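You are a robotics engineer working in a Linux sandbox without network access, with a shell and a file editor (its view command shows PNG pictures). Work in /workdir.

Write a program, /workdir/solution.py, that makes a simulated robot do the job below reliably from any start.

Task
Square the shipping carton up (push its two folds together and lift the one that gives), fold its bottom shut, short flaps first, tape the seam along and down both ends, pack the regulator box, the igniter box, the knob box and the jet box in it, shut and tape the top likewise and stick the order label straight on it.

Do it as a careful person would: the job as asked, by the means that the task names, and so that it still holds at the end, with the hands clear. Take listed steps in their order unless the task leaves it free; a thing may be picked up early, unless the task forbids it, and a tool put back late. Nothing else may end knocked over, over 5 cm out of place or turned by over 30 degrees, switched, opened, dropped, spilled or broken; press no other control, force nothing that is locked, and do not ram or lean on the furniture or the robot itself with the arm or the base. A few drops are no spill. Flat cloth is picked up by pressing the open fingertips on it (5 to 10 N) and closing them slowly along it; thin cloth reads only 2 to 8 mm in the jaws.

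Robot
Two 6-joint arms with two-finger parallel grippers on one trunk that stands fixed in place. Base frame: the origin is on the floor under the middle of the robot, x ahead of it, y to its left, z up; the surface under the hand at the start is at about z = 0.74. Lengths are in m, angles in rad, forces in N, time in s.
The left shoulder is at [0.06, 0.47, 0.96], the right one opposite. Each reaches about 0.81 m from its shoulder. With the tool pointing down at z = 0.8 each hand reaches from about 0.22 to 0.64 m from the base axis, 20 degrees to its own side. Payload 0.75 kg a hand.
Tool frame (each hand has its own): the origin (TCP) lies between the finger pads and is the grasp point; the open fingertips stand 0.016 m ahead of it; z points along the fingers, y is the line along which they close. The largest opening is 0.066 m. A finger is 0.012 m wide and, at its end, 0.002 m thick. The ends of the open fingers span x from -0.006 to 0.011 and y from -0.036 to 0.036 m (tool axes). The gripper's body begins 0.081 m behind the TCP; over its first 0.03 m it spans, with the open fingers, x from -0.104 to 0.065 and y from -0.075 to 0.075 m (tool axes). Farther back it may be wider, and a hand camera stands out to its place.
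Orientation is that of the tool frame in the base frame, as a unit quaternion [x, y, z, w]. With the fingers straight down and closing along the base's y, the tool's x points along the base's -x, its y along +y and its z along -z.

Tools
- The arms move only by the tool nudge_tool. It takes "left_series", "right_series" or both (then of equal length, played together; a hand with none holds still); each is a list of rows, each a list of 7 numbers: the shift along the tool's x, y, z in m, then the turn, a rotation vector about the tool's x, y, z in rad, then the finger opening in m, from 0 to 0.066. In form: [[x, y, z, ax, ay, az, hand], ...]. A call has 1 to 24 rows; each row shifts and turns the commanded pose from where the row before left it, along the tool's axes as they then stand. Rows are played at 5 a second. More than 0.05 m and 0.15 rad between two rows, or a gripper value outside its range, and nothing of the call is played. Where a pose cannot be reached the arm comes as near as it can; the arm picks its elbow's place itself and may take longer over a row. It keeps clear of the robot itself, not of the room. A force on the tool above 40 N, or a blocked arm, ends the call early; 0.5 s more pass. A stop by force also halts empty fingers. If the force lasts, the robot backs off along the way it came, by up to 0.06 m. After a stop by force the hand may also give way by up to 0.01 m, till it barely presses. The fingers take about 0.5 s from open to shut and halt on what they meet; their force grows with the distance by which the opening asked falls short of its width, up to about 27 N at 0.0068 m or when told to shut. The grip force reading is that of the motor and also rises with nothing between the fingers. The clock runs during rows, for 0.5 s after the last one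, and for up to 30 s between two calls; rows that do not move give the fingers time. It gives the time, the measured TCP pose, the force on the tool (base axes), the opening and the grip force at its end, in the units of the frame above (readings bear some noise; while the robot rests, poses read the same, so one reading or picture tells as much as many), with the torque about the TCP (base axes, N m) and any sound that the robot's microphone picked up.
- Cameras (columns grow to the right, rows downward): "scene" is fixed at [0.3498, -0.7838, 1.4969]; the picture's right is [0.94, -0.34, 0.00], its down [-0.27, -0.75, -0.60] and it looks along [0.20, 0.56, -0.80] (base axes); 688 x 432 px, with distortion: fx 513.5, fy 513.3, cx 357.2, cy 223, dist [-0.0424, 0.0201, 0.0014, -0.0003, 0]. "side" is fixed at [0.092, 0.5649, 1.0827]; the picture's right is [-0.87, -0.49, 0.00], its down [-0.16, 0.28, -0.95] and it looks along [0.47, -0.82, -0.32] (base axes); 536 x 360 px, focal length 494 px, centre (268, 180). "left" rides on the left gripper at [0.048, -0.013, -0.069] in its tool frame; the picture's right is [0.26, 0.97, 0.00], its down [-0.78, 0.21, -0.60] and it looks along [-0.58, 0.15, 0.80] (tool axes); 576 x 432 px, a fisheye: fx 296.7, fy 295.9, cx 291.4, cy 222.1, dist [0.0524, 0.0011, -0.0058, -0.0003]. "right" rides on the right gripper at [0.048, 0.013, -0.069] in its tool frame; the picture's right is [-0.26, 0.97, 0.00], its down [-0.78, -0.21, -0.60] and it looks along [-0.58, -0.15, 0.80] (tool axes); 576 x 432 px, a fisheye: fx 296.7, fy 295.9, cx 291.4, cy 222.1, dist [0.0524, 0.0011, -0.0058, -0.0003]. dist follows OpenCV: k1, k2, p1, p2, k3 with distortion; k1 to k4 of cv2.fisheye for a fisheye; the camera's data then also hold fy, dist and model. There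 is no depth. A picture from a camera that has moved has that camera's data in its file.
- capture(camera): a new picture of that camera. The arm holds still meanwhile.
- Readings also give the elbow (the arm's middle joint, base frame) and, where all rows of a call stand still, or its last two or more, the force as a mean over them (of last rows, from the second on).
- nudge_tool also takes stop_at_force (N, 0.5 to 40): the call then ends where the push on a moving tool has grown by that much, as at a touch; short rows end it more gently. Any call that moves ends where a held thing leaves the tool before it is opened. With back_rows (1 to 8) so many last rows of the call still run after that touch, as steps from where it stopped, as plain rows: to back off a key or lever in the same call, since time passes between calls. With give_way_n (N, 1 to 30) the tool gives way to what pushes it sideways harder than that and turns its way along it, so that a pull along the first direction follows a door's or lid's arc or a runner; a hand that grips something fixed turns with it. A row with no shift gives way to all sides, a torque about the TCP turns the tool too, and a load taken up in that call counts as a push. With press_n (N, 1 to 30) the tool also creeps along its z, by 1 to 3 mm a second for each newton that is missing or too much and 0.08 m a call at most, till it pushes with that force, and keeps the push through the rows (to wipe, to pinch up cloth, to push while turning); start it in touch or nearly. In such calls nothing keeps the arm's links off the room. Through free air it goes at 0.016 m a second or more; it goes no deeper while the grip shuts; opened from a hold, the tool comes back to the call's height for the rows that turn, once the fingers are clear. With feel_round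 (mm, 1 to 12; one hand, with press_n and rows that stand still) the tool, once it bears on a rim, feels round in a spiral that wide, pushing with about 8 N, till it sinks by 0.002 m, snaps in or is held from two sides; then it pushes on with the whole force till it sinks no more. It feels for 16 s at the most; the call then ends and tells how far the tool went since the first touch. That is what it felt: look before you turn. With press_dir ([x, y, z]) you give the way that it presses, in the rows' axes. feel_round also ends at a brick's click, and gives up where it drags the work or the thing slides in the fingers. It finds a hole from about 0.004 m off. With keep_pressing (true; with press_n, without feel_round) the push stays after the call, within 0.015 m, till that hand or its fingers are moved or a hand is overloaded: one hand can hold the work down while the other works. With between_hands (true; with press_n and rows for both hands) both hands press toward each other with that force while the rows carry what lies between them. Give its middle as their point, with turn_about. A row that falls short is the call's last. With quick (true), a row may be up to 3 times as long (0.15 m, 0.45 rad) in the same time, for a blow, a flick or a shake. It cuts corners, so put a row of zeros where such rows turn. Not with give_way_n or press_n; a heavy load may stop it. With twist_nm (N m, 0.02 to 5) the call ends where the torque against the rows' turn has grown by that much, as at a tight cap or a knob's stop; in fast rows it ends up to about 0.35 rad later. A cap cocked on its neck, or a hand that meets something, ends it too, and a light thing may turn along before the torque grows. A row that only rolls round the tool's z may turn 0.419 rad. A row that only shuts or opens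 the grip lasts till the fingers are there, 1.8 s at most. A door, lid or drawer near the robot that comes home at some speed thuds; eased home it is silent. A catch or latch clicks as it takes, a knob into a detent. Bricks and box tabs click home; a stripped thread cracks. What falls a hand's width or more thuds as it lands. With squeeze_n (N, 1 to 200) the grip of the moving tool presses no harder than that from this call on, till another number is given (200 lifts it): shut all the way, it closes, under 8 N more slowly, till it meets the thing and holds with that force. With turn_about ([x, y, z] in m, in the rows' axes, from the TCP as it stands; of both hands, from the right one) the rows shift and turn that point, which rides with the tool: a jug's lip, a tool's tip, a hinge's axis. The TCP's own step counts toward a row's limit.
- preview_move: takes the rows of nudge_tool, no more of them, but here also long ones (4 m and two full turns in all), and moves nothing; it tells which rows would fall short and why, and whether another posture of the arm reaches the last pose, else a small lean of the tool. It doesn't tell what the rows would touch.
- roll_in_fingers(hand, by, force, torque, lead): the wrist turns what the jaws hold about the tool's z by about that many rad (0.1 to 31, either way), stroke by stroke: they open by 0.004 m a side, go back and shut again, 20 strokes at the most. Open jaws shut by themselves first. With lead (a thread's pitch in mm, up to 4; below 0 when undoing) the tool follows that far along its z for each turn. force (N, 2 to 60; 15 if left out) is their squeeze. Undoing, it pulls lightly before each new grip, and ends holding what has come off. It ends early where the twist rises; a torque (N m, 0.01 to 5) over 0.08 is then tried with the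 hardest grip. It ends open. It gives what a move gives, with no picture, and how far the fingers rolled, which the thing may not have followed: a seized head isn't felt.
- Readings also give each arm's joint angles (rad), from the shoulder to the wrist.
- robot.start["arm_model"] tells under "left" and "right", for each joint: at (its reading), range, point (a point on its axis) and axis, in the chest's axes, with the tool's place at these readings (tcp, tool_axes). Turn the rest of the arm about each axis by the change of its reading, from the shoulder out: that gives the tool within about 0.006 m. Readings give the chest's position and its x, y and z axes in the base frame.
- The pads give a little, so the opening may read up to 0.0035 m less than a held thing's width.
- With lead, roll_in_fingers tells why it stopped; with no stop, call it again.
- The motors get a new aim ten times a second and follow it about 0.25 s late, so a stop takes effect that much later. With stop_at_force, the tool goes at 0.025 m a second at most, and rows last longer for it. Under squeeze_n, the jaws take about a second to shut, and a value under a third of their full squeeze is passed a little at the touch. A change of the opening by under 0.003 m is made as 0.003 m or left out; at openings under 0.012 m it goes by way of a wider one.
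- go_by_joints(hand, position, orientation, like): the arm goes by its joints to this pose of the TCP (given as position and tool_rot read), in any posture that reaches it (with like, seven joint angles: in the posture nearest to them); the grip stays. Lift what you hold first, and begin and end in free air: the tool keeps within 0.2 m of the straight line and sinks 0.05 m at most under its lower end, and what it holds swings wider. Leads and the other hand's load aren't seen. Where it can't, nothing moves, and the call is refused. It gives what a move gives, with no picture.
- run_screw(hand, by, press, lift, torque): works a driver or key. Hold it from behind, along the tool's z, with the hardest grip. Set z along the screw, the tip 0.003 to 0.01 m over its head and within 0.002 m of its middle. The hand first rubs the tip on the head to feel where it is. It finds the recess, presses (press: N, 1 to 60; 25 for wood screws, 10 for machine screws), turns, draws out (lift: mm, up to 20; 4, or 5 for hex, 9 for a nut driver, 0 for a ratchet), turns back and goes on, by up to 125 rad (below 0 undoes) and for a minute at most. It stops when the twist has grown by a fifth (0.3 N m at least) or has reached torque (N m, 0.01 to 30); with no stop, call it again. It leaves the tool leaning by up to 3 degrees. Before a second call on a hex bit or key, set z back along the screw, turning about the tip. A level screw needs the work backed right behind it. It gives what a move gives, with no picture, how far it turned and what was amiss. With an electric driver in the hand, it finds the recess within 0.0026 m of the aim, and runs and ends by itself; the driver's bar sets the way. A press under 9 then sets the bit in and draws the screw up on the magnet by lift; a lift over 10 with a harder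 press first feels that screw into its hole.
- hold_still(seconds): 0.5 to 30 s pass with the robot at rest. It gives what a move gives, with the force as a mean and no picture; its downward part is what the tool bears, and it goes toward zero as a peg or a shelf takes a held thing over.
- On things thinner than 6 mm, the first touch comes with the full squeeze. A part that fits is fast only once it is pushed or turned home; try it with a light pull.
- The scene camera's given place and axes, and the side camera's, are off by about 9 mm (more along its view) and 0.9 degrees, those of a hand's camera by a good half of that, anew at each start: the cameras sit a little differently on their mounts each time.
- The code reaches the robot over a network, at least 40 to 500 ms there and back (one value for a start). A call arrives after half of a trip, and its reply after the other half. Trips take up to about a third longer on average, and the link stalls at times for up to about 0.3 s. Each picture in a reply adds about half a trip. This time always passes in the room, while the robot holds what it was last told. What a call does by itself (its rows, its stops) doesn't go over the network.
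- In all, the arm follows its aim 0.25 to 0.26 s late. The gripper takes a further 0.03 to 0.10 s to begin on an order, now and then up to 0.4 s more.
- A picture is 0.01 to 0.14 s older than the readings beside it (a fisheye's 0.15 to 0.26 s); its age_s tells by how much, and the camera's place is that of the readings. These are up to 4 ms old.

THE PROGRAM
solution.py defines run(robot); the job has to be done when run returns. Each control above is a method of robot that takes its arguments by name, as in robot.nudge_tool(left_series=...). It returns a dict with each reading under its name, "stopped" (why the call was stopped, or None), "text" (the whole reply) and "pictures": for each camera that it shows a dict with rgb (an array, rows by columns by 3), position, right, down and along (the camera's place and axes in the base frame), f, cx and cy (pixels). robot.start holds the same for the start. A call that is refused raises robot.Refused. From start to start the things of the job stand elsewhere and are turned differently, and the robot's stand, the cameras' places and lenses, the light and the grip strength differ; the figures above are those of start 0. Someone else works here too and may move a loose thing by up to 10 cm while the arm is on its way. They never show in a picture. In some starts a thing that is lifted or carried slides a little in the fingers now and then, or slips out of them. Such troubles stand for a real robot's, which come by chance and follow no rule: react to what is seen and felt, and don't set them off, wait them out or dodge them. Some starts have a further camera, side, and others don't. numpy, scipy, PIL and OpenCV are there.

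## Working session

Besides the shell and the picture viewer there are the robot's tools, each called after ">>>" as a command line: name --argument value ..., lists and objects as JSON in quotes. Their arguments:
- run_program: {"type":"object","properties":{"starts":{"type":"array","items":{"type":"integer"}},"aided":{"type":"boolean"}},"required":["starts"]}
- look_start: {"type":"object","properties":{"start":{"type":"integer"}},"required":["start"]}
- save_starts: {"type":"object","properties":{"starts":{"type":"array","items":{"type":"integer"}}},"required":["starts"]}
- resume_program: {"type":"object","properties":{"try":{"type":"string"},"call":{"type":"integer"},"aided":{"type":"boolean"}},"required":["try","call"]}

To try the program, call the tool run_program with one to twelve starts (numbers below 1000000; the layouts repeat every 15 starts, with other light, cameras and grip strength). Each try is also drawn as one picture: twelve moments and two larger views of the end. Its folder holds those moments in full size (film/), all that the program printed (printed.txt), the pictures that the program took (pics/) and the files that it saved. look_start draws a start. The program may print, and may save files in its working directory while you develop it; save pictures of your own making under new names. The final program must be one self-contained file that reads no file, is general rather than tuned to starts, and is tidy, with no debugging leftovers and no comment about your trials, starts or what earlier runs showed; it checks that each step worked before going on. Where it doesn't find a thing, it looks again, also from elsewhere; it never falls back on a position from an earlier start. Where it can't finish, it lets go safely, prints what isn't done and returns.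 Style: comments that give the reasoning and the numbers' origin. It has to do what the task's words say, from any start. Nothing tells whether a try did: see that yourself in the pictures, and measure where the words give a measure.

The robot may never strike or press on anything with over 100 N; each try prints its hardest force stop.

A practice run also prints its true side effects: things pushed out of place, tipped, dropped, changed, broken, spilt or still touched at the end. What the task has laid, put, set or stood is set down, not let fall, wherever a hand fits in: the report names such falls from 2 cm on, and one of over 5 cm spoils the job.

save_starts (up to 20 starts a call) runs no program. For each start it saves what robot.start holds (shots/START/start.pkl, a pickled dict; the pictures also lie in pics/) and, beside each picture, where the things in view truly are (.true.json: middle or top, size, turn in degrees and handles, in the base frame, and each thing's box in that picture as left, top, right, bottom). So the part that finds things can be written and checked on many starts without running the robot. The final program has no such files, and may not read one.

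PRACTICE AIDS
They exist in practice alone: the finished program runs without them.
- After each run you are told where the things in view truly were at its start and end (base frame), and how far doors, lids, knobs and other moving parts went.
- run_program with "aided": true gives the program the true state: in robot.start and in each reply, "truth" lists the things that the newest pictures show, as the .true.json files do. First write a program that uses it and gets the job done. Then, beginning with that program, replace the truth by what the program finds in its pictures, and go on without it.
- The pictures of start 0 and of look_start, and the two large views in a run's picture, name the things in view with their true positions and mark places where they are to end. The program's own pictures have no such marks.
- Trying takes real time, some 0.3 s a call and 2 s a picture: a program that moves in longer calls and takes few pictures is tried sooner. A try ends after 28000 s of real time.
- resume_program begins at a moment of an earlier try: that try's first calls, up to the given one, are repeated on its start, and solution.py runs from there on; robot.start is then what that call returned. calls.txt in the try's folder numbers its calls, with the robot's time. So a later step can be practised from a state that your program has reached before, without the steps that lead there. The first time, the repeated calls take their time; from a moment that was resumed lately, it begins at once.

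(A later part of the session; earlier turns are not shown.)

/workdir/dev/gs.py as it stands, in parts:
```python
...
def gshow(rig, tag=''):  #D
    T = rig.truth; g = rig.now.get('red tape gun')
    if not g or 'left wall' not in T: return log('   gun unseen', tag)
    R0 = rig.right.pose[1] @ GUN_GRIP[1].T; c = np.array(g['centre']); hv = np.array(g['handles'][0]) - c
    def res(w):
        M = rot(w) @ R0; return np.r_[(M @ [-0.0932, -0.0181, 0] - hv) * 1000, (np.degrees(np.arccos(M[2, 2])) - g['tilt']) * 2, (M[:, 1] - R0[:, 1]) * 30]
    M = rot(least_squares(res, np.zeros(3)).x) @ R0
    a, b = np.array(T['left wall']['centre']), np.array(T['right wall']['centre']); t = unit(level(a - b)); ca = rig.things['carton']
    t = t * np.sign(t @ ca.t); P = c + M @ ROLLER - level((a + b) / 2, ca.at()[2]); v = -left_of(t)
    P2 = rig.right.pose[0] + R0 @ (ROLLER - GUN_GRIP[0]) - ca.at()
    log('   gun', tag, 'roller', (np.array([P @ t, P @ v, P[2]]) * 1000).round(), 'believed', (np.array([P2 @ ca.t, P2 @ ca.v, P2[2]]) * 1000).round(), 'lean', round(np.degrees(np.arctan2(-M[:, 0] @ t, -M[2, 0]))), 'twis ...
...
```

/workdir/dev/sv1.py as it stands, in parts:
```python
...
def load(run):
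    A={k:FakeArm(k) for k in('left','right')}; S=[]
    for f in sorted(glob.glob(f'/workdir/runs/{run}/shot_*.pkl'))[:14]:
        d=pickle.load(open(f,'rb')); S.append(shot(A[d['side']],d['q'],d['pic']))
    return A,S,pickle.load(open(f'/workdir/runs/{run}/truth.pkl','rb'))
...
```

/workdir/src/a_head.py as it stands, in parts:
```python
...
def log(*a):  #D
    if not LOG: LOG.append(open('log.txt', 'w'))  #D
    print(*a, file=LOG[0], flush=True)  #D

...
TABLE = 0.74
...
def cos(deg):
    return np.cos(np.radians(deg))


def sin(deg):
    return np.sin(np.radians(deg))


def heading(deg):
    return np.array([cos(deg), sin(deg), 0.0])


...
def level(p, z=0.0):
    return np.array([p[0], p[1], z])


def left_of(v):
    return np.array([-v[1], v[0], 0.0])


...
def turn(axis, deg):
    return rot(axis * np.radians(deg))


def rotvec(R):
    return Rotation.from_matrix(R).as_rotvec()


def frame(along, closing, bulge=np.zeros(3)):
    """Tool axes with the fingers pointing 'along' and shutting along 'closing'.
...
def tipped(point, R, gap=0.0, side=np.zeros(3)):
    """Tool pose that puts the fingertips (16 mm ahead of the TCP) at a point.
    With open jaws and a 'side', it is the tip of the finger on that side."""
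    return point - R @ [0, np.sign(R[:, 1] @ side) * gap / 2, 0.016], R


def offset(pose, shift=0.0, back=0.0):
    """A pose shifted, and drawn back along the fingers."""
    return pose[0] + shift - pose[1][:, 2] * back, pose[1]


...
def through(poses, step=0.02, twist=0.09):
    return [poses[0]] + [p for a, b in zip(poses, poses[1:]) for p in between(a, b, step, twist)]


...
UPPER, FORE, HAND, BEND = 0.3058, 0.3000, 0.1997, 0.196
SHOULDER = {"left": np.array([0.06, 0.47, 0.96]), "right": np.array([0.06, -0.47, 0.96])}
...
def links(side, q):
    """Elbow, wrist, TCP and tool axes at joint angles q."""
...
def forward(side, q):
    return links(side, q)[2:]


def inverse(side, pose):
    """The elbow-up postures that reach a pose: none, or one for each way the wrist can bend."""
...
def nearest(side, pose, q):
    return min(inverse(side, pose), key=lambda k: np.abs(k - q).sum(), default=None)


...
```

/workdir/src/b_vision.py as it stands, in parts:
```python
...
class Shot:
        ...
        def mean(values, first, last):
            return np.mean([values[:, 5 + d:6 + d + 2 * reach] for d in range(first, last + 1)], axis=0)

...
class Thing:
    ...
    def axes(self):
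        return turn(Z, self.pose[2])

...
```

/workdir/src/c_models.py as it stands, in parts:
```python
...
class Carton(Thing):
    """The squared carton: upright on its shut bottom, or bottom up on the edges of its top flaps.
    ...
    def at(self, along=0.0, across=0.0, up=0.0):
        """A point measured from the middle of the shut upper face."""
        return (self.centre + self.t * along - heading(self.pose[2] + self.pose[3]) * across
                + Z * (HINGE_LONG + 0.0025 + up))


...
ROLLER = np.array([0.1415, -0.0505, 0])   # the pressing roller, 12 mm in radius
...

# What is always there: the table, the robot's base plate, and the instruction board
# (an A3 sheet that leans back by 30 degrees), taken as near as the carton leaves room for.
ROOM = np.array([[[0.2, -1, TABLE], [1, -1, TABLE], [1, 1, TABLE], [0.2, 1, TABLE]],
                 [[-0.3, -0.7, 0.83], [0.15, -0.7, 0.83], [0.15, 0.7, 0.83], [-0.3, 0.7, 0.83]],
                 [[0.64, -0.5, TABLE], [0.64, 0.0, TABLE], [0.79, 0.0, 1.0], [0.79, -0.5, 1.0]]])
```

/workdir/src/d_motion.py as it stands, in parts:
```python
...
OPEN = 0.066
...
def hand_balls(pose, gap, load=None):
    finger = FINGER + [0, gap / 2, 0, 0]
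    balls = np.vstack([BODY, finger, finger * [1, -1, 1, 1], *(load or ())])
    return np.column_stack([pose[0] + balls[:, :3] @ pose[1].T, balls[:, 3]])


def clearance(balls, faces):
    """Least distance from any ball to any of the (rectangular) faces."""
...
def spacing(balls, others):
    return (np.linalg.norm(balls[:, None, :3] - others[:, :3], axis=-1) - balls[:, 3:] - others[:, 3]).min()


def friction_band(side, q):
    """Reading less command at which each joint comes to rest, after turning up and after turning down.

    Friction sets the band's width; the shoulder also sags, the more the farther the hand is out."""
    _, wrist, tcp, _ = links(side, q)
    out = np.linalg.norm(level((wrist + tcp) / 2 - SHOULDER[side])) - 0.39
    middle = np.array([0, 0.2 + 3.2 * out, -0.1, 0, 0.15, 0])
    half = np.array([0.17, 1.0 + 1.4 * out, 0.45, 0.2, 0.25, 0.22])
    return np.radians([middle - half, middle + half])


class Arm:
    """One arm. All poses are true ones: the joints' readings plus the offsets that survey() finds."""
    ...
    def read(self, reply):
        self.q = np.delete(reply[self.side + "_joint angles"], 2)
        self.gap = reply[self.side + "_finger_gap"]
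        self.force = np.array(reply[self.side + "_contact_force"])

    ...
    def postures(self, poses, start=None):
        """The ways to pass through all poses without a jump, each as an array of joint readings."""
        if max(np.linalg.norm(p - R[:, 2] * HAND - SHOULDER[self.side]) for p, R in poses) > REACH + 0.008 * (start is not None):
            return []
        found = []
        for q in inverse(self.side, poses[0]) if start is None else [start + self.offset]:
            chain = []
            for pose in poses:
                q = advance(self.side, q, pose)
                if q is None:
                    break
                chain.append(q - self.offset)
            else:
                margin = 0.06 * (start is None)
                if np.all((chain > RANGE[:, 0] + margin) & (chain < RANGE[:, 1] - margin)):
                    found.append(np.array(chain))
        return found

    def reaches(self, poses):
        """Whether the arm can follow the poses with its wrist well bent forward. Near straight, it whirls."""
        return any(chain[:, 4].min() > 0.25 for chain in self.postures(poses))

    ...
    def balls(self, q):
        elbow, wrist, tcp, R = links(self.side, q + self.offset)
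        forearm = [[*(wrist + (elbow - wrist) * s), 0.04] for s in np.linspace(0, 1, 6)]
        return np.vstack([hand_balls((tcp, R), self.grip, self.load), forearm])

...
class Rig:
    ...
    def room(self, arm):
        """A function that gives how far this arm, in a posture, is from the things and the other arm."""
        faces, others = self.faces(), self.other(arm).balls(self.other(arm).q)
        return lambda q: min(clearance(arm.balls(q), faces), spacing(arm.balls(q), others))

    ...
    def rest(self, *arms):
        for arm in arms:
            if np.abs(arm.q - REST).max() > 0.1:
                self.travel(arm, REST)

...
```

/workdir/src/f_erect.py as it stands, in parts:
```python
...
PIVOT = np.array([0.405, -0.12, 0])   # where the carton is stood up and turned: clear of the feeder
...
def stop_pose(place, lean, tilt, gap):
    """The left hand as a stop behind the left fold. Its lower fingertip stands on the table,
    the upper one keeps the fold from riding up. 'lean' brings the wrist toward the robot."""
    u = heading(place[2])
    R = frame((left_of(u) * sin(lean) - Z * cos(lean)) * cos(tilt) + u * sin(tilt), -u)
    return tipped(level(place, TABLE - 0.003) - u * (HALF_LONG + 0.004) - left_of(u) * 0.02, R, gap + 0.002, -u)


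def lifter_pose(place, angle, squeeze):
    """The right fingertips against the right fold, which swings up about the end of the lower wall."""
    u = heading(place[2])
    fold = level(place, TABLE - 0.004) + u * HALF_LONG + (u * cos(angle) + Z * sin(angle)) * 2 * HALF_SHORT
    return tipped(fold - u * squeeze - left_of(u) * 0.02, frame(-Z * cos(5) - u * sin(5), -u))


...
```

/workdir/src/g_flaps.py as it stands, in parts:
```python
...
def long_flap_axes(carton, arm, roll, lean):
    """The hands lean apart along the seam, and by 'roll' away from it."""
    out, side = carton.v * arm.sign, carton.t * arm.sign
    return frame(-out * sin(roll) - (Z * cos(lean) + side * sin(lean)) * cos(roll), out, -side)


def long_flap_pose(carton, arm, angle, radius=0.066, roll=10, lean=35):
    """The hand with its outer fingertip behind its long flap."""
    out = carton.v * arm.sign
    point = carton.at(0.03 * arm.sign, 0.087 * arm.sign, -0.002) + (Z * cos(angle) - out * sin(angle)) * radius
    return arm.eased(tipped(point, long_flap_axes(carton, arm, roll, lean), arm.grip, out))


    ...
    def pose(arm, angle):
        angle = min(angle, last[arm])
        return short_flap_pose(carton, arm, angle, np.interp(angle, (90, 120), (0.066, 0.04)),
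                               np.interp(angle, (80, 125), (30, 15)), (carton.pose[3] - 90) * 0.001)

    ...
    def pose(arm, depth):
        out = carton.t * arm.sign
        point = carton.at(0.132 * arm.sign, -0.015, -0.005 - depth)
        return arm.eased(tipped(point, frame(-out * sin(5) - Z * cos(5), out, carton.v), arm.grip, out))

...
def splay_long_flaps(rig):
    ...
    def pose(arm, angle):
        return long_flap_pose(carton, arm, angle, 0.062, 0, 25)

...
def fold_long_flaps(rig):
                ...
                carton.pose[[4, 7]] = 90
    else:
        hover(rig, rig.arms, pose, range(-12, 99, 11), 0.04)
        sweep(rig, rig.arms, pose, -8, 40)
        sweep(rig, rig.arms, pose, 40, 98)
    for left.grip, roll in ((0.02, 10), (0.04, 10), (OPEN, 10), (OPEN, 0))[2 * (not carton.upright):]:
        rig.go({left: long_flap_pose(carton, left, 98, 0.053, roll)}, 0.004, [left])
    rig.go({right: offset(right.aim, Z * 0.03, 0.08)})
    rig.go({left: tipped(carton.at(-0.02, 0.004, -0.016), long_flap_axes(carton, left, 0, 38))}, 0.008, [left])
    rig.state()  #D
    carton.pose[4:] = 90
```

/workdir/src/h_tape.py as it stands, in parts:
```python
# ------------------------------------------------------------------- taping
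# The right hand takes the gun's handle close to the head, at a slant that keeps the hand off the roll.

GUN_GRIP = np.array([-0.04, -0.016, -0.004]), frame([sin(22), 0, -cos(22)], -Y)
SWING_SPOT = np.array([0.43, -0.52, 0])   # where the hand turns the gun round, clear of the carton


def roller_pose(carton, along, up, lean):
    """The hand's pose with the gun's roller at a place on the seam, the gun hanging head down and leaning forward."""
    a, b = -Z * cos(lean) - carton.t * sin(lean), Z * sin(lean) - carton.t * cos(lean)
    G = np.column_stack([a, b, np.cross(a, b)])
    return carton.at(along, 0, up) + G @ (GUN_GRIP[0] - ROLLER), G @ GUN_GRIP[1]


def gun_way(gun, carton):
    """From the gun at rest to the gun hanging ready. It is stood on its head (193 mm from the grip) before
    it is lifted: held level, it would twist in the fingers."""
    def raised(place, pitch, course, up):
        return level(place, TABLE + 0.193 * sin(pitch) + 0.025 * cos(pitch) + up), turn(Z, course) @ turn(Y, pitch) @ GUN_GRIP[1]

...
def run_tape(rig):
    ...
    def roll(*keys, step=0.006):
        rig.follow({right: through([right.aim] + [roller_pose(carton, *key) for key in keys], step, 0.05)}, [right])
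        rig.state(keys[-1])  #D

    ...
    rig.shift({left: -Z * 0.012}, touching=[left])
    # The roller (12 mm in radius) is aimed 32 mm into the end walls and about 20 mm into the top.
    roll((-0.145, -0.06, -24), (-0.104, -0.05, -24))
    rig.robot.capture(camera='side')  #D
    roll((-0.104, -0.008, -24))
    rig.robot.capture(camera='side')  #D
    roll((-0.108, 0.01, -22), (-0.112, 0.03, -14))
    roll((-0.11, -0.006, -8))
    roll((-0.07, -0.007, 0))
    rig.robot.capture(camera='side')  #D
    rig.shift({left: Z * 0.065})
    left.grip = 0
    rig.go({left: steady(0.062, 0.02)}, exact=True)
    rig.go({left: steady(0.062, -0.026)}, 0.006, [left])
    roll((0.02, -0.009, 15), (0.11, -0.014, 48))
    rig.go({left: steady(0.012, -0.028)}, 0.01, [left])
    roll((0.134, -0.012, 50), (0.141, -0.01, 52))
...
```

```bash
cd /workdir; cat > /tmp/t1.py <<'E'
exec(open('/workdir/dev/vt.py').read())
keys=[(-0.19,-0.03,-30),(-0.16,-0.066,-30),(-0.104,-0.05,-24),(-0.104,-0.008,-24),(-0.112,0.03,-14),(-0.11,-0.006,-8),(-0.07,-0.007,0),(0.02,-0.009,15),(0.11,-0.014,48),(0.141,-0.01,52),(0.112,-0.008,52),(0.112,-0.05,52),(0.14,-0.057,45),(0.15,-0.057,20),(0.16,-0.057,8),(0.24,-0.057,8)]
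for up,tilt in ((False,28),(True,36)):
    GUN_GRIP=np.array([-0.04, -0.016, -0.004]), frame([sin(tilt), 0, -cos(tilt)], -Y)
    for st,co in (((0.39,-0.035),140),((0.386,-0.032),134),((0.41,-0.025),140),((0.39,-0.035),146),((0.39,-0.06),140)):
        c=Carton(up,st,co)
        print(up,st,co,[round(np.linalg.norm(offset(roller_pose(c,*k),back=HAND)[0]-SHOULDER['right'])*1000) for k in keys])
    c=Carton(up,(0.39,-0.035),140)
    for k in keys: p=roller_pose(c,*k); print(k,p[0],offset(p,back=HAND)[0],[q.round(2) for q in inverse('right',p)][0])
E
python3 /tmp/t1.py
```

```text
False (0.39, -0.035) 140 [523, 495, 461, 476, 490, 465, 449, 449, 517, 543, 525, 514, 519, 479, 460, 498]
False (0.386, -0.032) 134 [482, 455, 429, 446, 464, 443, 437, 459, 553, 582, 562, 552, 557, 508, 484, 530]
False (0.41, -0.025) 140 [544, 516, 482, 497, 509, 485, 467, 464, 527, 552, 534, 524, 529, 491, 473, 509]
False (0.39, -0.035) 146 [561, 531, 490, 505, 514, 487, 462, 441, 484, 507, 491, 479, 484, 453, 439, 469]
False (0.39, -0.06) 140 [521, 491, 453, 470, 482, 456, 436, 430, 494, 520, 501, 490, 495, 456, 438, 475]
(-0.19, -0.03, -30) [ 0.631 -0.232  1.038] [ 0.553 -0.397  1.12 ] [ 0.15  0.54  1.25  1.21  0.95 -0.97]
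(-0.16, -0.066, -30) [ 0.608 -0.212  1.002] [ 0.53  -0.378  1.084] [ 0.19  0.51  1.43  1.33  0.86 -1.13]
(-0.104, -0.05, -24) [ 0.553 -0.166  1.03 ] [ 0.469 -0.326  1.116] [ 0.34  0.33  1.61  1.32  0.69 -1.16]
(-0.104, -0.008, -24) [ 0.553 -0.166  1.072] [ 0.469 -0.326  1.158] [ 0.34  0.29  1.53  1.18  0.73 -0.97]
(-0.112, 0.03, -14) [ 0.538 -0.154  1.126] [ 0.442 -0.303  1.217] [ 0.41  0.2   1.46  0.9   0.68 -0.79]
(-0.11, -0.006, -8) [ 0.522 -0.141  1.097] [ 0.419 -0.284  1.19 ] [ 0.48  0.17  1.59  0.91  0.53 -0.91]
(-0.07, -0.007, 0) [ 0.473 -0.099  1.103] [ 0.359 -0.234  1.197] [ 0.67  0.09  1.67  0.54  0.36 -0.61]
(0.02, -0.009, 15) [ 0.367 -0.01   1.104] [ 0.235 -0.13   1.194] [ 1.1   0.1   1.67 -0.84  0.44  0.66]
(0.11, -0.014, 48) [0.223 0.111 1.062] [0.056 0.02  1.124] [ 1.58  0.51  1.29 -1.33  1.04  0.76]
(0.141, -0.01, 52) [0.191 0.137 1.057] [0.021 0.049 1.115] [ 1.65  0.63  1.11 -1.33  1.14  0.66]
(0.112, -0.008, 52) [0.213 0.118 1.059] [0.044 0.031 1.117] [ 1.6   0.55  1.24 -1.35  1.09  0.71]
(0.112, -0.05, 52) [0.213 0.118 1.017] [0.044 0.031 1.075] [ 1.6   0.6   1.31 -1.41  1.07  0.83]
(0.14, -0.057, 45) [0.206 0.125 1.024] [0.042 0.032 1.091] [ 1.61  0.59  1.28 -1.34  1.04  0.87]
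(0.15, -0.057, 20) [0.255 0.084 1.054] [ 0.117 -0.031  1.142] [ 1.44  0.33  1.52 -1.19  0.72  1.08]
(0.16, -0.057, 8) [0.277 0.065 1.056] [ 0.153 -0.061  1.149] [ 1.35  0.25  1.61 -1.12  0.54  1.17]
(0.24, -0.057, 8) [0.216 0.117 1.056] [ 0.092 -0.01   1.149] [ 1.5   0.39  1.41 -1.08  0.7   1.18]
True (0.39, -0.035) 140 [526, 502, 461, 471, 475, 453, 433, 435, 522, 551, 532, 527, 529, 475, 453, 492]
True (0.386, -0.032) 134 [483, 460, 427, 439, 448, 429, 421, 446, 559, 592, 570, 565, 568, 505, 477, 524]
True (0.41, -0.025) 140 [547, 523, 483, 492, 496, 473, 454, 451, 532, 560, 541, 536, 538, 488, 467, 504]
True (0.39, -0.035) 146 [565, 539, 492, 501, 501, 475, 447, 426, 487, 513, 496, 490, 492, 448, 431, 463]
True (0.39, -0.06) 140 [523, 498, 453, 464, 467, 442, 420, 414, 498, 527, 507, 502, 504, 451, 429, 468]
(-0.19, -0.03, -30) [ 0.631 -0.232  0.955] [ 0.572 -0.393  1.057] [ 0.15  0.68  1.23  1.14  0.98 -1.02]
(-0.16, -0.066, -30) [ 0.608 -0.212  0.919] [ 0.549 -0.374  1.021] [ 0.19  0.66  1.39  1.25  0.89 -1.16]
(-0.104, -0.05, -24) [ 0.553 -0.166  0.947] [ 0.486 -0.321  1.055] [ 0.34  0.47  1.61  1.27  0.7  -1.21]
(-0.104, -0.008, -24) [ 0.553 -0.166  0.989] [ 0.486 -0.321  1.097] [ 0.34  0.41  1.56  1.15  0.74 -1.05]
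(-0.112, 0.03, -14) [ 0.538 -0.154  1.043] [ 0.456 -0.296  1.157] [ 0.42  0.29  1.53  0.89  0.67 -0.87]
(-0.11, -0.006, -8) [ 0.522 -0.141  1.014] [ 0.431 -0.275  1.131] [ 0.48  0.27  1.65  0.9   0.51 -0.97]
(-0.07, -0.007, 0) [ 0.473 -0.099  1.02 ] [ 0.369 -0.223  1.137] [ 0.67  0.19  1.74  0.53  0.32 -0.63]
(0.02, -0.009, 15) [ 0.367 -0.01   1.021] [ 0.24  -0.115  1.134] [ 1.1   0.2   1.74 -0.91  0.44  0.79]
(0.11, -0.014, 48) [0.223 0.111 0.979] [0.052 0.043 1.057] [ 1.59  0.66  1.26 -1.28  1.11  0.84]
(0.141, -0.01, 52) [0.191 0.137 0.974] [0.017 0.073 1.047] [ 1.65  0.79  1.05 -1.27  1.22  0.73]
(0.112, -0.008, 52) [0.213 0.118 0.976] [0.039 0.054 1.049] [ 1.61  0.71  1.19 -1.3   1.17  0.79]
(0.112, -0.05, 52) [0.213 0.118 0.934] [0.039 0.054 1.007] [ 1.61  0.77  1.23 -1.34  1.15  0.89]
(0.14, -0.057, 45) [0.206 0.125 0.941] [0.038 0.054 1.024] [ 1.61  0.75  1.22 -1.27  1.1   0.92]
(0.15, -0.057, 20) [0.255 0.084 0.971] [ 0.12  -0.014  1.081] [ 1.44  0.46  1.53 -1.15  0.72  1.13]
(0.16, -0.057, 8) [0.277 0.065 0.973] [ 0.16  -0.048  1.089] [ 1.34  0.37  1.65 -1.09  0.51  1.21]
(0.24, -0.057, 8) [0.216 0.117 0.973] [0.099 0.003 1.089] [ 1.49  0.49  1.44 -1.02  0.68  1.2 ]
```

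```bash
cd /workdir; for r in 064_start13 063_start12 064_start12; do echo == $r; RUN=$r dev/lg . 260 | tail -7; done; ls -d runs/06[0-4]*; cat dev/mock.py | head -40; cat dev/mkhook.py 2>/dev/null
```

```text
== 064_start13
left_moment: [0.22, 0.16, 0.06]
left_finger_gap: 0.0443
left_gripper_force: 22.2
left_joint angles: [0.892, 0.305, 0.0, 2.337, -0.513, 0.344, -1.7]
left_elbow: [0.1519, 0.356, 1.2279]
left hand out of reach, approached as far as the arm can: row 4 (row 4: the arm woul
TROUBLE a pose was out of reach
== 063_start12
shot 31 right [0.05 -0.21 2.04 0.6 1.4 -0.66]
 locate carton [0.73 232] [0.385 -0.095 -83.327 39.035] moved [10.278 7.568 -2.219]
 >> truth [0.394, -0.097, 0.742] -83.0 0 lw=39 rw=39
travel right [0.1 -0.1 2.9 2.1 1.1 -0.9] [0 0 0] 0.024
455 r [0.259 -0.282 0.938] miss [-2 0 -1] [0 0 0] F [0 0 1] g 50.0
457 r [0.265 -0.281 0.871] miss [4 1 13] [0 0 0] F [-1 -2 4] g 50.0 SHORT
TROUBLE a pose was out of reach
== 064_start12
arrangement 6 8 1
arrangement 7 8 1
arrangement 8 8 1
arrangement 9 8 1
arrangement 10 8 1
arrangement 11 8 1
TROUBLE the boxes cannot be laid ready
runs/060_start20
runs/060_start3
runs/060_start8
runs/061_start0
runs/061_start1
runs/061_start2
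runs/061_start3
runs/061_start4
runs/061_start5
runs/061_start6
runs/061_start7
runs/062_start10
runs/062_start11
runs/062_start12
runs/062_start13
runs/062_start14
runs/062_start8
runs/062_start9
runs/063_start12
runs/063_start13
runs/063_start3
runs/063_start8
runs/064_start0
runs/064_start12
runs/064_start13
runs/064_start3
import sys,numpy as np,pickle,os
from scipy.spatial.transform import Rotation as Rot
class Mock:
    """kinematics only: plays rows exactly"""
    class Refused(Exception): pass
    def __init__(s,g,q=None,truth=None):
        s.g=g; s.t=0; s.truth=truth; s.q=q or {'left':np.array([0.955,0.532,0.946,0,1.677,0.953]),'right':np.array([0.583,0.257,1.456,0,1.44,0.579])}
        s.P={k:g['forward'](k,v) for k,v in s.q.items()}; s.gap={'left':0.066,'right':0.066}; s.start=s.reply()
    def reply(s,text=''):
        r={'clock':s.t,'stopped':None,'text':text,'pictures':{}}
        for k in s.q:
            p,R=s.g['forward'](k,s.q[k]); r.update({k+'_position':list(p),k+'_tool_rot':list(Rot.from_matrix(R).as_quat()),k+'_contact_force':[0,0,0],k+'_moment':[0,0,0],k+'_finger_gap':s.gap[k],k+'_gripper_force':0,k+'_joint angles':list(np.insert(s.q[k],2,0))})
        if s.truth: r['truth']=s.truth
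        return r
    def nudge_tool(s,**a):
        text=''
        for k in s.q:
            rows=a.get(k+'_series',[]); assert len(rows)<=24
            for row in rows:
                assert np.linalg.norm(row[:3])<=0.05 and np.linalg.norm(row[3:6])<=0.15 and 0<=row[6]<=0.066,row
                p,R=s.P[k]; s.P[k]=(p+R@row[:3],R@Rot.from_rotvec(row[3:6]).as_matrix()); s.gap[k]=row[6]
                c=s.g['inverse'](k,s.P[k]); q=min(c,key=lambda q:np.abs(q-s.q[k]).sum()) if c else None
                if q is None or np.abs(q-s.q[k]).max()>0.9: print('MOCK out of reach',k,s.P[k][0].round(3),s.q[k].round(1)); text='out of reach'; s.P[k]=(p,R); break
                s.q[k]=q
        s.t+=0.2*len(rows)+0.8
        return s.reply(text)
    def go_by_joints(s,hand,position,orientation,like):
        print('MOCK go_by_joints',hand); s.q[hand]=np.delete(like,2); s.P[hand]=s.g['forward'](hand,s.q[hand]); return s.reply()
    def hold_still(s,seconds): s.t+=seconds; return s.reply()
    def capture(s,camera):
        s.t+=0.5; return dict(pictures={camera:dict(position=[0,0,0],right=[1,0,0],down=[0,1,0],along=[0,0,1],f=300,fy=300,dist=[0]*4,cx=0,cy=0,rgb=np.zeros((9,9,3),np.uint8))},text='')
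if __name__=='__main__':
    os.chdir('/tmp'); g={}; exec(open('/workdir/solution.py').read(),g); g['Shot']=lambda *a:None; m=Mock(g); g['run'](m); print('mock ok',round(m.t),'s')
```

```bash
cd /workdir; grep -h "out of reach" runs/06[1-4]*/log.txt | cut -c1-420 | sort | uniq | head; grep -B12 -m1 "^TROUBLE" runs/064_start13/log.txt | cut -c1-200 | head -3;  RUN=064_start13 dev/lg 'park|travel| l \[' 200 | tail -8; cat dev/edges.json
```

```text
TROUBLE a pose was out of reach
left hand out of reach, approached as far as the arm can: row 4 (row 4: the arm woul
168 l [0.291 0.24  0.781] miss [1. 0. 0.] [-0. -0.  0.] F [-3.  5.  1.] g 44.3  
170 l [0.292 0.238 0.77 ] miss [ 2. -2.  6.] [-0. -0.  0.] F [1. 0. 5.] g 44.3  SHORT
clock: 169.6
151 l [0.399 0.078 0.769] miss [-1 -4 3] [-1 0 0] F [0 0 1] g 65.6
156 l [0.425 0.083 0.865] miss [4 1 2] [0 -1 0] F [-2 3 -3] g 44.3
travel left [1 0 2.3 -0.3 0.7 -1.9] [0 0 0] 0.014
163 l [0.267 0.242 0.861] miss [-1 2 -2] [0 0 0] F [4 -4 -2] g 44.3
164 l [0.268 0.239 0.862] miss [0 -1 0] [0 0 0] F [-1 0 -5] g 44.3
167 l [0.287 0.24 0.78] miss [-2 0 0] [0 0 0] F [-3 4 3] g 44.3
168 l [0.291 0.24 0.781] miss [1 0 0] [0 0 0] F [-3 5 1] g 44.3
170 l [0.292 0.238 0.77] miss [2 -2 6] [0 0 0] F [1 0 5] g 44.3 SHORT
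{"0": [0.304, 0.26400000000000007], "1": [0.26399999999999996, 0.46800000000000025], "2": [0.25599999999999995, 0.3160000000000001], "3": [0.25599999999999995, 0.36800000000000016], "4": [0.316, 0.36800000000000016], "5": [0.24799999999999994, 0.3160000000000001], "6": [0.26399999999999996, 0.36400000000000016], "7": [0.26399999999999996, 0.4160000000000002], "8": [0.316, 0.36800000000000016], "9": [0.25599999999999995, 0.36800000000000016], "10": [0.25599999999999995, 0.36800000000000016], "11": [0.26399999999999996, 0.26800000000000007], "12": [0.25999999999999995, 0.36800000000000016], "13": [0.25599999999999995, 0.2760000000000001], "14": [0.25999999999999995, 0.36400000000000016]}
```

```bash
cd /workdir; cat > dev/x2.py <<'E'
def exp(rig):
    rig.rest(*rig.arms)
    arm=rig.right; rng=np.random.default_rng(1); out=[]; t0=time.time()
    while len(out)<500:
        p=np.array([rng.uniform(0.16,0.4),rng.uniform(-0.62,0.1),rng.uniform(0.755,0.9)])
        tilt,co=rng.uniform(0,85),rng.uniform(0,360)
        R=turn(heading(co+90),tilt)@frame(-Z,heading(rng.uniform(0,360)))
        qs=[q for q in inverse('right',(p,R)) if q[4]>0.15]
        if not qs: continue
        e,w,_,_=links('right',qs[0])
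        if w[0]>0.26 and np.linalg.norm(w-SHOULDER['right'])>0.25: continue
        high=nearest('right',(p+[0.1,0,0.12],R),qs[0])
        if high is None or high[4]<0.15 or np.abs(high-qs[0]).max()>1: continue
        chain=[arm.q+(high-arm.q)*s for s in np.linspace(0,1,9)[1:]]+[high+(qs[0]-high)*s for s in np.linspace(0,1,17)[1:]]
        rows=[]; a=arm.sent
        for q in chain:
            b=forward('right',q); rows.append([*map(float,a[1].T@(b[0]-a[0])),*map(float,rotvec(a[1].T@b[1])),0.066]); a=b
        try: r=rig.robot.preview_move(right_series=rows)
        except rig.robot.Refused as e: log('refused',e); continue
        out.append((np.array(chain),r['text']))
        if len(out)<8: log(r['text'])
    pickle.dump(out,open('prev.pkl','wb')); log(time.time()-t0)
STEPS=[exp]
E
dev/cfg None 99 dev/x2.py
```

```text
(no output)
```

>>> run_program --starts '[3]'

```text
start 3: the program ran to its end; ended at 40 s after 503 calls; force stops 0; side effects: none; picture: runs/077_start3/film.png
truly, at the start (base frame, m): shipping carton middle [0.454, -0.134, 0.742], turned -90.0 degrees; regulator box middle [0.306, 0.097, 0.759], turned -164.0 degrees; shipping carton inside top [0.409, -0.134, 0.828], turned -90.0 degrees; igniter box middle [0.399, 0.242, 0.755], turned -28.0 degrees; knob box middle [0.455, 0.037, 0.759], turned 141.0 degrees; jet box middle [0.523, 0.246, 0.753], turned -146.0 degrees; order label middle [0.574, 0.142, 0.815], turned -90.0 degrees; shipping carton front bottom flap middle [0.36, -0.134, 0.742], turned to 0.0 degrees (shut 90.0, open 0.0); shipping carton left bottom flap middle [0.364, -0.098, 0.749], turned to 0.0 degrees (shut 90.0, open 0.0); shipping carton back bottom flap middle [0.36, -0.303, 0.752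], turned to 0.0 degrees (shut 90.0, open 0.0); shipping carton left wall middle [0.454, -0.098, 0.749], turned to 2.0 degrees (shut 90.0, open 0.0); shipping carton back wall middle [0.454, -0.303, 0.752], turned to 178.0 degrees (shut 90.0, open 0.0); shipping carton right bottom flap middle [0.364, -0.339, 0.745], turned to -0.0 degrees (shut 90.0, open 0.0); shipping carton right wall middle [0.454, -0.339, 0.745], turned to 2.0 degrees (shut 90.0, open 0.0); shipping carton front top flap middle [0.548, -0.134, 0.742], turned to 0.0 degrees (shut 90.0, open 0.0); shipping carton left top flap middle [0.544, -0.098, 0.749], turned to 0.0 degrees (shut 90.0, open 0.0)
truly, at the end (base frame, m): shipping carton middle [0.454, -0.134, 0.742], turned -90.0 degrees; regulator box middle [0.306, 0.097, 0.759], turned -164.0 degrees; shipping carton inside top [0.409, -0.134, 0.828], turned -90.0 degrees; igniter box middle [0.399, 0.242, 0.755], turned -28.0 degrees; knob box middle [0.455, 0.037, 0.759], turned 141.0 degrees; jet box middle [0.523, 0.246, 0.753], turned -146.0 degrees; order label middle [0.574, 0.142, 0.815], turned -90.0 degrees; rack post middle [0.489, 0.443, 0.806], turned -90.0 degrees; brass thumb nut middle [0.36, 0.493, 0.761], turned -90.0 degrees; brass thumb nut middle [0.416, 0.493, 0.761], turned -90.0 degrees; brass thumb nut middle [0.304, 0.493, 0.761], turned -90.0 degrees; short burner tube middle [0.39, 0.564, 0.749], turned -89.0 degrees; red tape gun middle [0.473, -0.56, 0.769], turned 10.0 degrees
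truly, parts that move: shipping carton front bottom flap turns from 90 (shut) to 0 (open) degrees: 0 at the start, 0 to 0 on the way, 0 at the end; shipping carton left bottom flap turns from 90 (shut) to 0 (open) degrees: 0 at the start, 0 to 0 on the way, 0 at the end; shipping carton back bottom flap turns from 90 (shut) to 0 (open) degrees: 0 at the start, 0 to 0 on the way, 0 at the end; shipping carton left wall turns from 90 (shut) to 0 (open) degrees: 2 at the start, 2 to 2 on the way, 2 at the end; shipping carton back wall turns from 90 (shut) to 0 (open) degrees: 178 at the start, 178 to 178 on the way, 178 at the end; shipping carton right bottom flap turns from 90 (shut) to 0 (open) degrees: -0 at the start, -0 to -0 on the way, -0 at the end; shipping carton right wall turns from 90 (shut) to 0 (open) degrees: 2 at the start, 2 to 2 on the way, 2 at the end; shipping carton front top flap turns from 90 (shut) to 0 (open) degrees: 0 at the start, 0 to 0 on the way, 0 at the end
```

```bash
cd /workdir; cut -c1-400 runs/077_start3/log.txt | tail -14; python3 - <<'E'
import pickle,re,collections
o=pickle.load(open('/workdir/runs/077_start3/prev.pkl','rb'))
print(collections.Counter(w for c,t in o for w in set(re.findall(r'row \d+: ([a-z ]+)',t))))
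E
```

```text
STEP 0 exp
travel left [-0.1 -0.5  1.7  0.   1.3  0. ] [0. 0. 0.] 0.173
5 l [0.366 0.505 1.197] miss [ 0.  4. -4.] [-1.  0. -0.] F [ 4. -0.  5.] g 65.9  
travel right [-0.1 -0.5  1.7  0.   1.3  0. ] [0. 0. 0.] 0.209
8 r [ 0.367 -0.503  1.197] miss [ 1. -2. -4.] [ 1.  0. -0.] F [5. 0. 5.] g 65.9  
right hand would fall short: row 22, 23, 24 (row 22: the arm would meet the robot's body; short by 0.005 m and 0.0 rad; no clear posture reaches the last pose from here; it does with the tool turned by [0.052, 0.524, 0.0] rad about the base axes)
every row is in reach
right hand would fall short: row 21, 22, 23, 24 (row 21: the arm would meet the robot's body; short by 0.011 m and 0.0 rad; no clear posture reaches the last pose from here)
every row is in reach
right hand would fall short: row 18, 19, 20, 21, 22, 23, 24 (row 18: the arm would meet the robot's body; short by 0.009 m and 0.0 rad; no clear posture reaches the last pose from here)
every row is in reach
right hand would fall short: row 13, 14, 15, 16, 17, 18, 19, 20, 21, 22, 23, 24 (row 13: the arm would meet the robot's body; short by 0.004 m and 0.0 rad; no clear posture reaches the last pose from here)
50.22043418884277
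SAVED 0 clock 8.1
Counter({'the arm would meet the robot': 222})
```

```bash
cd /workdir; cat > /tmp/t2.py <<'E'
exec(open('/workdir/dev/vt.py').read())
import collections
o=pickle.load(open('/workdir/runs/077_start3/prev.pkl','rb'))
print(collections.Counter(w for c,t in o for w in set(re.findall(r'row \d+: ([^;]+)',t))))
arm=Arm('right'); ok=[];bad=[]
for c,t in o:
    m=re.search(r'fall short: row (\d+)',t); n=int(m[1])-1 if m else 24
    ok+=list(c[max(8,n-3):n]) if m else [c[-1]]
    if m: bad.append(c[n])
OK=np.array([arm.balls(q) for q in ok]); BAD=np.array([arm.balls(q) for q in bad])
pickle.dump((ok,bad,OK,BAD),open('/tmp/ob.pk','wb'))
def plate(B,x,z): return (np.hypot(np.maximum(B[...,0]-x,0),np.maximum(B[...,2]-z,0))-B[...,3])
def col(B,z): return np.hypot(np.hypot(B[...,0]-0.06,B[...,1]+0.47),np.maximum(B[...,2]-z,0))-B[...,3]
print(len(ok),len(bad))
res=[]
for x in np.arange(0.1,0.21,0.01):
  for z in np.arange(0.78,0.92,0.01):
    for zc in (0.85,0.9,0.95,1.0):
      for rc in np.arange(0.03,0.13,0.01):
        f=lambda B:np.minimum(plate(B,x,z),col(B,zc)-rc).min(1)
        a,b=f(OK),f(BAD); th=np.percentile(b,98)
        res.append(((a<th).mean(),x,z,zc,rc,th,b.max()))
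for r in sorted(res)[:8]: print(np.round(r,3))
E
python3 /tmp/t2.py
```

```text
Counter({"the arm would meet the robot's body": 222})
942 222
[ 0.294  0.18   0.84   0.85   0.12  -0.001  0.001]
[0.303 0.18  0.84  0.85  0.11  0.002 0.005]
[0.307 0.17  0.83  0.85  0.1   0.013 0.015]
[0.309 0.16  0.82  0.85  0.09  0.025 0.028]
[0.315 0.16  0.81  0.85  0.09  0.031 0.034]
[0.316 0.17  0.83  0.85  0.11  0.011 0.014]
[0.317 0.17  0.82  0.85  0.1   0.019 0.021]
[0.318 0.15  0.81  0.85  0.08  0.037 0.042]
```

```bash
cd /workdir; cat > /tmp/t2.py <<'E'
exec(open('/workdir/dev/vt.py').read())
ok,bad,OK,BAD=pickle.load(open('/tmp/ob.pk','rb'))
def plate(B,x,z): return (np.hypot(np.maximum(B[...,0]-x,0),np.maximum(B[...,2]-z,0))-B[...,3])
def ball(B,z,r): return np.linalg.norm(B[...,:3]-[0.06,-0.47,z],axis=-1)-B[...,3]-r
for name,sl in (('all',slice(None)),('hand',slice(0,21)),('body',slice(0,11))):
  res=[]
  for x in np.arange(0.16,0.2,0.005):
    for z in np.arange(0.82,0.87,0.005):
      for zc in (0.82,0.85,0.88):
       for rc in np.arange(0.08,0.17,0.01):
        f=lambda B:np.minimum(plate(B[:,sl],x,z),ball(B[:,sl],zc,rc)).min(1)
        a,b=f(OK),f(BAD); th=b.max()
        res.append(((a<th).mean(),x,z,zc,rc,th,np.percentile(b,5),np.percentile(a,1)))
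  for r in sorted(res)[:3]: print(name,np.round(r,3))
E
python3 /tmp/t2.py
```

```text
all [ 0.313  0.175  0.835  0.85   0.11   0.007 -0.02  -0.019]
all [ 0.316  0.185  0.845  0.85   0.12  -0.004 -0.028 -0.025]
all [ 0.328  0.17   0.825  0.85   0.1    0.017 -0.012 -0.01 ]
hand [ 0.292  0.17   0.825  0.85   0.1    0.017 -0.01  -0.007]
hand [ 0.315  0.18   0.835  0.85   0.11   0.006 -0.02  -0.017]
hand [ 0.32   0.175  0.83   0.85   0.11   0.011 -0.016 -0.014]
body [ 0.872  0.195  0.87   0.82   0.14   0.036 -0.039 -0.035]
body [ 0.873  0.185  0.85   0.82   0.12   0.057 -0.024 -0.024]
body [ 0.874  0.175  0.82   0.82   0.09   0.087 -0.01  -0.008]
```

```bash
cd /workdir; python3 - <<'E'
import re
def sub(f,a,b,n=1):
    s=open(f).read(); assert s.count(a)>=1,(f,a); open(f,'w').write(s.replace(a,b) if n==0 else s.replace(a,b,n))
f='src/d_motion.py'
sub(f,'''def friction_band(side, q):''','''def body_clearance(balls):
    """Least distance to the robot's base plate and the arms' feet. The robot halts a hand 6 mm short of them."""
    plate = np.hypot(np.maximum(balls[:, 0] - 0.18, 0), np.maximum(balls[:, 2] - 0.835, 0)) - balls[:, 3]
    return min(plate.min(), spacing(balls, np.array([[*level(p, 0.85), 0.11] for p in SHOULDER.values()])))


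def friction_band(side, q):''')
sub(f,'''            return []
        found = []
''','''            return []
        if start is None and any(p[0] < 0.36 and body_clearance(hand_balls((p, R), OPEN)) < 0.014 for p, R in poses):
            return []
        found = []
''')
sub(f,'''        return lambda q: min(clearance(arm.balls(q), faces), spacing(arm.balls(q), others))''','''
        def free(q):
            balls = arm.balls(q)
            return min(clearance(balls, faces), spacing(balls, others), body_clearance(balls))
        return free''')
f='src/c_models.py'
sub(f,'''# What is always there: the table, the robot's base plate, and the instruction board
# (an A3''','''# What is always there: the table and the instruction board
# (an A3''')
sub(f,'''                 [[-0.3, -0.7, 0.83], [0.15, -0.7, 0.83], [0.15, 0.7, 0.83], [-0.3, 0.7, 0.83]],
''','')
f='src/h_tape.py'
sub(f,'''# The right hand takes the gun's handle close to the head, at a slant that keeps the hand off the roll.

GUN_GRIP = np.array([-0.04, -0.016, -0.004]), frame([sin(22), 0, -cos(22)], -Y)
SWING_SPOT = np.array([0.43, -0.52, 0])   # where the hand turns the gun round, clear of the carton

''','''
SWING_SPOT = np.array([0.43, -0.52, 0])   # where the hand turns the gun round, clear of the carton


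def gun_grip(carton):
    """The right hand on the gun's handle, close to the head, in the gun's axes. Its slant keeps it off the roll,
    and keeps the wrist from coming straight in the middle of the seam; that takes more on the lower, upright carton."""
    slant = 36 if carton.upright else 28
    return np.array([-0.04, -0.016, -0.004]), frame([sin(slant), 0, -cos(slant)], -Y)

''')
sub(f,'''    return carton.at(along, 0, up) + G @ (GUN_GRIP[0] - ROLLER), G @ GUN_GRIP[1]''','''    point, axes = gun_grip(carton)
    return carton.at(along, 0, up) + G @ (point - ROLLER), G @ axes''')
sub(f,'''    def raised(place, pitch''','''    point, axes = gun_grip(carton)

    def raised(place, pitch''')
sub(f,'GUN_GRIP[1]','axes'); sub(f,'GUN_GRIP[0]','point')
sub(f,'roll((-0.07, -0.007, 0))','roll((-0.05, -0.007, 3))')
s=open('dev/gs.py').read().replace("    R0 = rig.right.pose[1]","    GUN_GRIP = gun_grip(rig.things['carton']); R0 = rig.right.pose[1]"); open('dev/gs.py','w').write(s)
f='src/g_flaps.py'
sub(f,'''def long_flap_pose(carton, arm, angle, radius=0.066, roll=10, lean=35):
    """The hand with its outer fingertip behind its long flap."""
    out = carton.v * arm.sign
    point = carton.at(0.03 * arm.sign, 0.087''','''def long_flap_pose(carton, arm, angle, radius, roll=10, lean=35, along=-0.018):
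    """The hand with its outer fingertip behind its long flap, 30 mm to its own side of 'along'."""
    out = carton.v * arm.sign
    point = carton.at(along + 0.03 * arm.sign, 0.087''')
sub(f,'0.062, 0, 25)','0.062, 0, 25, 0)')
sub(f,'tipped(carton.at(-0.02, 0.004, -0.016), long_flap_axes(carton, left, 0, 38))','tipped(carton.at(0.012, 0.004, -0.016), long_flap_axes(carton, left, 0, 35))')
E
dev/cfg None 99; time NOBOX=1 python3 dev/mk2.py 'range(15)' 99 'squaring at|TROUBLE|NO CHAIN' 2>&1 | cut -c1-170
```

```text
   squaring at [  0.57   -0.259 -93.   ] None
   squaring at [  0.415  -0.22  -76.   ] 0
layout 0 clock 879 cpu 6 tight: []
   squaring at [  0.404  -0.049 -91.   ] None
   squaring at [  0.415  -0.04  -84.   ] 0
layout 1 clock 883 cpu 5 tight: []
   squaring at [  0.454  -0.184 -90.   ] None
   squaring at [  0.445  -0.175 -84.   ] 12
layout 2 clock 874 cpu 4 tight: []
   squaring at [  0.454  -0.134 -90.   ] None
   squaring at [  0.43  -0.13 -84.  ] 0
layout 3 clock 878 cpu 5 tight: []
   squaring at [  0.504  -0.134 -90.   ] None
   squaring at [  0.475  -0.13  -90.   ] 12
layout 4 clock 875 cpu 4 tight: []
   squaring at [  0.454  -0.184 -90.   ] None
   squaring at [  0.445  -0.175 -84.   ] 12
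layout 5 clock 874 cpu 5 tight: []
   squaring at [  0.428  -0.135 -68.   ] None
   squaring at [  0.415  -0.13  -76.   ] 0
layout 6 clock 880 cpu 4 tight: []
   squaring at [  0.454  -0.084 -90.   ] None
   squaring at [  0.43   -0.085 -84.   ] 0
layout 7 clock 891 cpu 5 tight: []
   squaring at [  0.439  -0.166 -84.   ] 0
layout 8 clock 868 cpu 4 tight: []
   squaring at [  0.454  -0.134 -90.   ] None
   squaring at [  0.43  -0.13 -84.  ] 0
layout 9 clock 878 cpu 5 tight: []
   squaring at [  0.448  -0.143 -92.   ] None
   squaring at [  0.46  -0.1  -92.  ] 0
layout 10 clock 895 cpu 6 tight: []
   squaring at [  0.419  -0.263 -84.   ] None
   squaring at [  0.415  -0.22  -76.   ] 0
layout 11 clock 875 cpu 5 tight: []
   squaring at [  0.383  -0.103 -81.   ] None
   squaring at [  0.385  -0.1   -76.   ] -12
layout 12 clock 890 cpu 4 tight: []
   squaring at [   0.497   -0.247 -107.   ] None
   squaring at [  0.445  -0.19  -84.   ] 12
layout 13 clock 890 cpu 6 tight: []
   squaring at [  0.428  -0.145 -71.   ] None
   squaring at [  0.415  -0.085 -76.   ] 0
layout 14 clock 874 cpu 6 tight: []
real	1m13.992s
user	1m10.604s
sys	0m0.714s
```

```bash
cd /workdir; cat > /tmp/t3.py <<'E'
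exec(open('/workdir/dev/vt.py').read())
L,Rr=Arm('left'),Arm('right')
def ways(place, angle, opts):
    u = heading(place[2])
    v, w, origin = left_of(u), u * cos(angle) + Z * sin(angle), level(place, TABLE + 0.002)
    middle = origin + w * 0.084
    corners = np.array([origin + v * 0.136, origin - v * 0.136, origin + v * 0.136 + w * 0.168]) - middle
    for pitch, yaw, b, side in opts:
        grip=origin + w * 0.168 - v * 0.118+u*side
        R, poses = frame(v * cos(yaw) - u * sin(yaw), Z, u*b), []
        for tip in range(0, 91, 10):
            M = turn(-u, tip)
            centre = level(middle + (PIVOT - middle) * tip / 90, TABLE - (corners @ M[2]).min() + 0.03 * sin(2 * tip))
            poses.append((centre + M @ (grip - middle) + Z * 0.002 * cos(2 * tip), turn(-u, max(pitch, tip)) @ R))
        poses = [offset(poses[0], Z * 0.08, 0.05), offset(poses[0], back=0.05)] + poses
        yield (pitch,yaw,b,side),poses
def stop(place,lean,tilt,gap,flip):
    p,R=stop_pose(place,lean,tilt,gap); return p,R@turn(Z,180*flip)
for yaw in (-70,-80,-90,-100):
    print('yaw',yaw,' columns y=-0.30..0 ; per cell: stop, lifter, raise(old opts), raise(new)')
    for x in np.arange(0.37,0.55,0.02):
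        row=''
        for y in np.arange(-0.30,0.01,0.03):
            pl=np.array([x,y,yaw]); c=''
            s=[any(L.reaches(through([offset(stop(pl,l,30,OPEN,f),Z*0.06),stop(pl,l,30,OPEN,f),stop(pl,l,52,0,f)],0.05,0.15)) for l in (0,-12,12)) for f in (0,1)]
            c+='S' if s[0] else 's' if s[1] else '.'
            c+='L' if Rr.postures([lifter_pose(pl, 2, -0.015)] + [lifter_pose(pl, a, 0) for a in (30, 60, 90, 118)]) else '.'
            f=lambda o:any(Rr.postures(through(w,0.05,0.2)) for _,w in ways(pl,45,o))
            c+='R' if f(product((22,32),(25,35,15,45,55),(1,),(0,))) else 'p' if f(product((42,),(25,35,15,45,55),(1,),(0,))) else 'b' if f(product((22,32),(25,35,15,45,55),(-1,),(0,))) else 'n' if f(product((22,32),(0,-15,-30),(1,-1),(0,))) else '.'
            row+=c+' '
        print(round(x,2),row)
E
time python3 /tmp/t3.py
```

```text
yaw -70  columns y=-0.30..0 ; per cell: stop, lifter, raise(old opts), raise(new)
0.37 .LR .LR SLR SLR SLR SLR SLR SLR SLR SLR SLR 
0.39 .LR .LR SLR SLR SLR SLR SLR SLR SLR SLR SLR 
0.41 .LR .LR .LR SLR SLR SLR SLR SLR SLR SLR SLR 
0.43 .LR .LR .LR SLR SLR SLR SLR SLR SLR SLR SLR 
0.45 .LR .LR .LR .LR SLR SLR SLR SLR SLR SLR SLR 
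0.47 .LR .LR .LR .LR SLR SLR SLR SLR SLR SLR S.R 
0.49 .LR .LR .LR .LR SLR SLR SLR SLR SLR SLR S.R 
0.51 .LR .LR .LR .LR .LR SLR SLR SLR SLR S.R S.R 
0.53 .LR .LR .LR .LR .LR SLR SLR SLR S.R S.R S.R 
0.55 ..R ..R .LR .LR .LR .LR SLR S.R S.R S.R S.R 
yaw -80  columns y=-0.30..0 ; per cell: stop, lifter, raise(old opts), raise(new)
0.37 .Lp .Lp SLp SL. SL. SLp SLp SLp SLp SLp SLp 
0.39 .LR .LR SLR SLR SLR SLR SLR SLR SLR SLR SLR 
0.41 .LR .LR .LR SLR SLR SLR SLR SLR SLR SLR SLR 
0.43 .LR .LR .LR SLR SLR SLR SLR SLR SLR SLR SLR 
0.45 .LR .LR .LR .LR SLR SLR SLR SLR SLR SLR SLR 
0.47 .LR .LR .LR .LR SLR SLR SLR SLR SLR SLR SLR 
0.49 .LR .LR .LR .LR SLR SLR SLR SLR SLR SLR S.R 
0.51 .LR .LR .LR .LR SLR SLR SLR SLR SLR S.R S.R 
0.53 .LR .LR .LR .LR .LR SLR SLR SLR SLR S.R S.R 
0.55 .LR .LR .LR .LR .LR SLR SLR SLR S.R S.R S.R 
yaw -90  columns y=-0.30..0 ; per cell: stop, lifter, raise(old opts), raise(new)
0.37 .L. .L. SL. SL. SL. SL. SL. SL. SL. SL. SL. 
0.39 .L. .L. SL. SL. SL. SL. SL. SL. SL. SL. SL. 
0.41 .Lp .L. SL. SL. SL. SLp SLp SLp SLp SLp SLp 
0.43 .LR .LR .LR SLR SLR SLR SLR SLR SLR SLR SLR 
0.45 .LR .LR .LR SLR SLR SLR SLR SLR SLR SLR SLR 
0.47 .LR .LR .LR .LR SLR SLR SLR SLR SLR SLR SLR 
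0.49 .LR .LR .LR .LR SLR SLR SLR SLR SLR SLR S.R 
0.51 .LR .LR .LR .LR .LR SLR SLR SLR SLR SLR S.R 
0.53 .LR .LR .LR .LR .LR SLR SLR SLR SLR S.R S.R 
0.55 .LR .LR .LR .LR .LR .LR SLR SLR S.R S.R S.R 
yaw -100  columns y=-0.30..0 ; per cell: stop, lifter, raise(old opts), raise(new)
0.37 .L. .L. SL. SL. SL. SL. SL. SL. SL. SL. SL. 
0.39 .L. .L. SL. SL. SL. SL. SL. SL. SL. SL. SL. 
0.41 .L. .L. .L. SL. SL. SL. SL. SL. SL. SL. SL. 
0.43 .L. .L. .L. SL. SL. SL. SL. SL. SL. SL. SL. 
0.45 .Ln .Ln .Lb .Lb SLp SLp SLp SLp SLb SLb SLb 
0.47 .LR .LR .Lp .Lp SLp SLR SLR SLp SLR SLb SLb 
0.49 .LR .LR .LR .LR .LR SLR SLR SLR SLp SLR SLb 
0.51 .LR .LR .LR .LR .LR .LR SLR SLR SLR SLR S.R 
0.53 .LR .LR .LR .LR .LR .LR .LR SLR SLR S.p S.R 
0.55 .LR .LR .LR .LR .LR .LR .LR .LR S.R S.R S.R 
real	0m12.957s
user	0m12.517s
sys	0m0.065s
```

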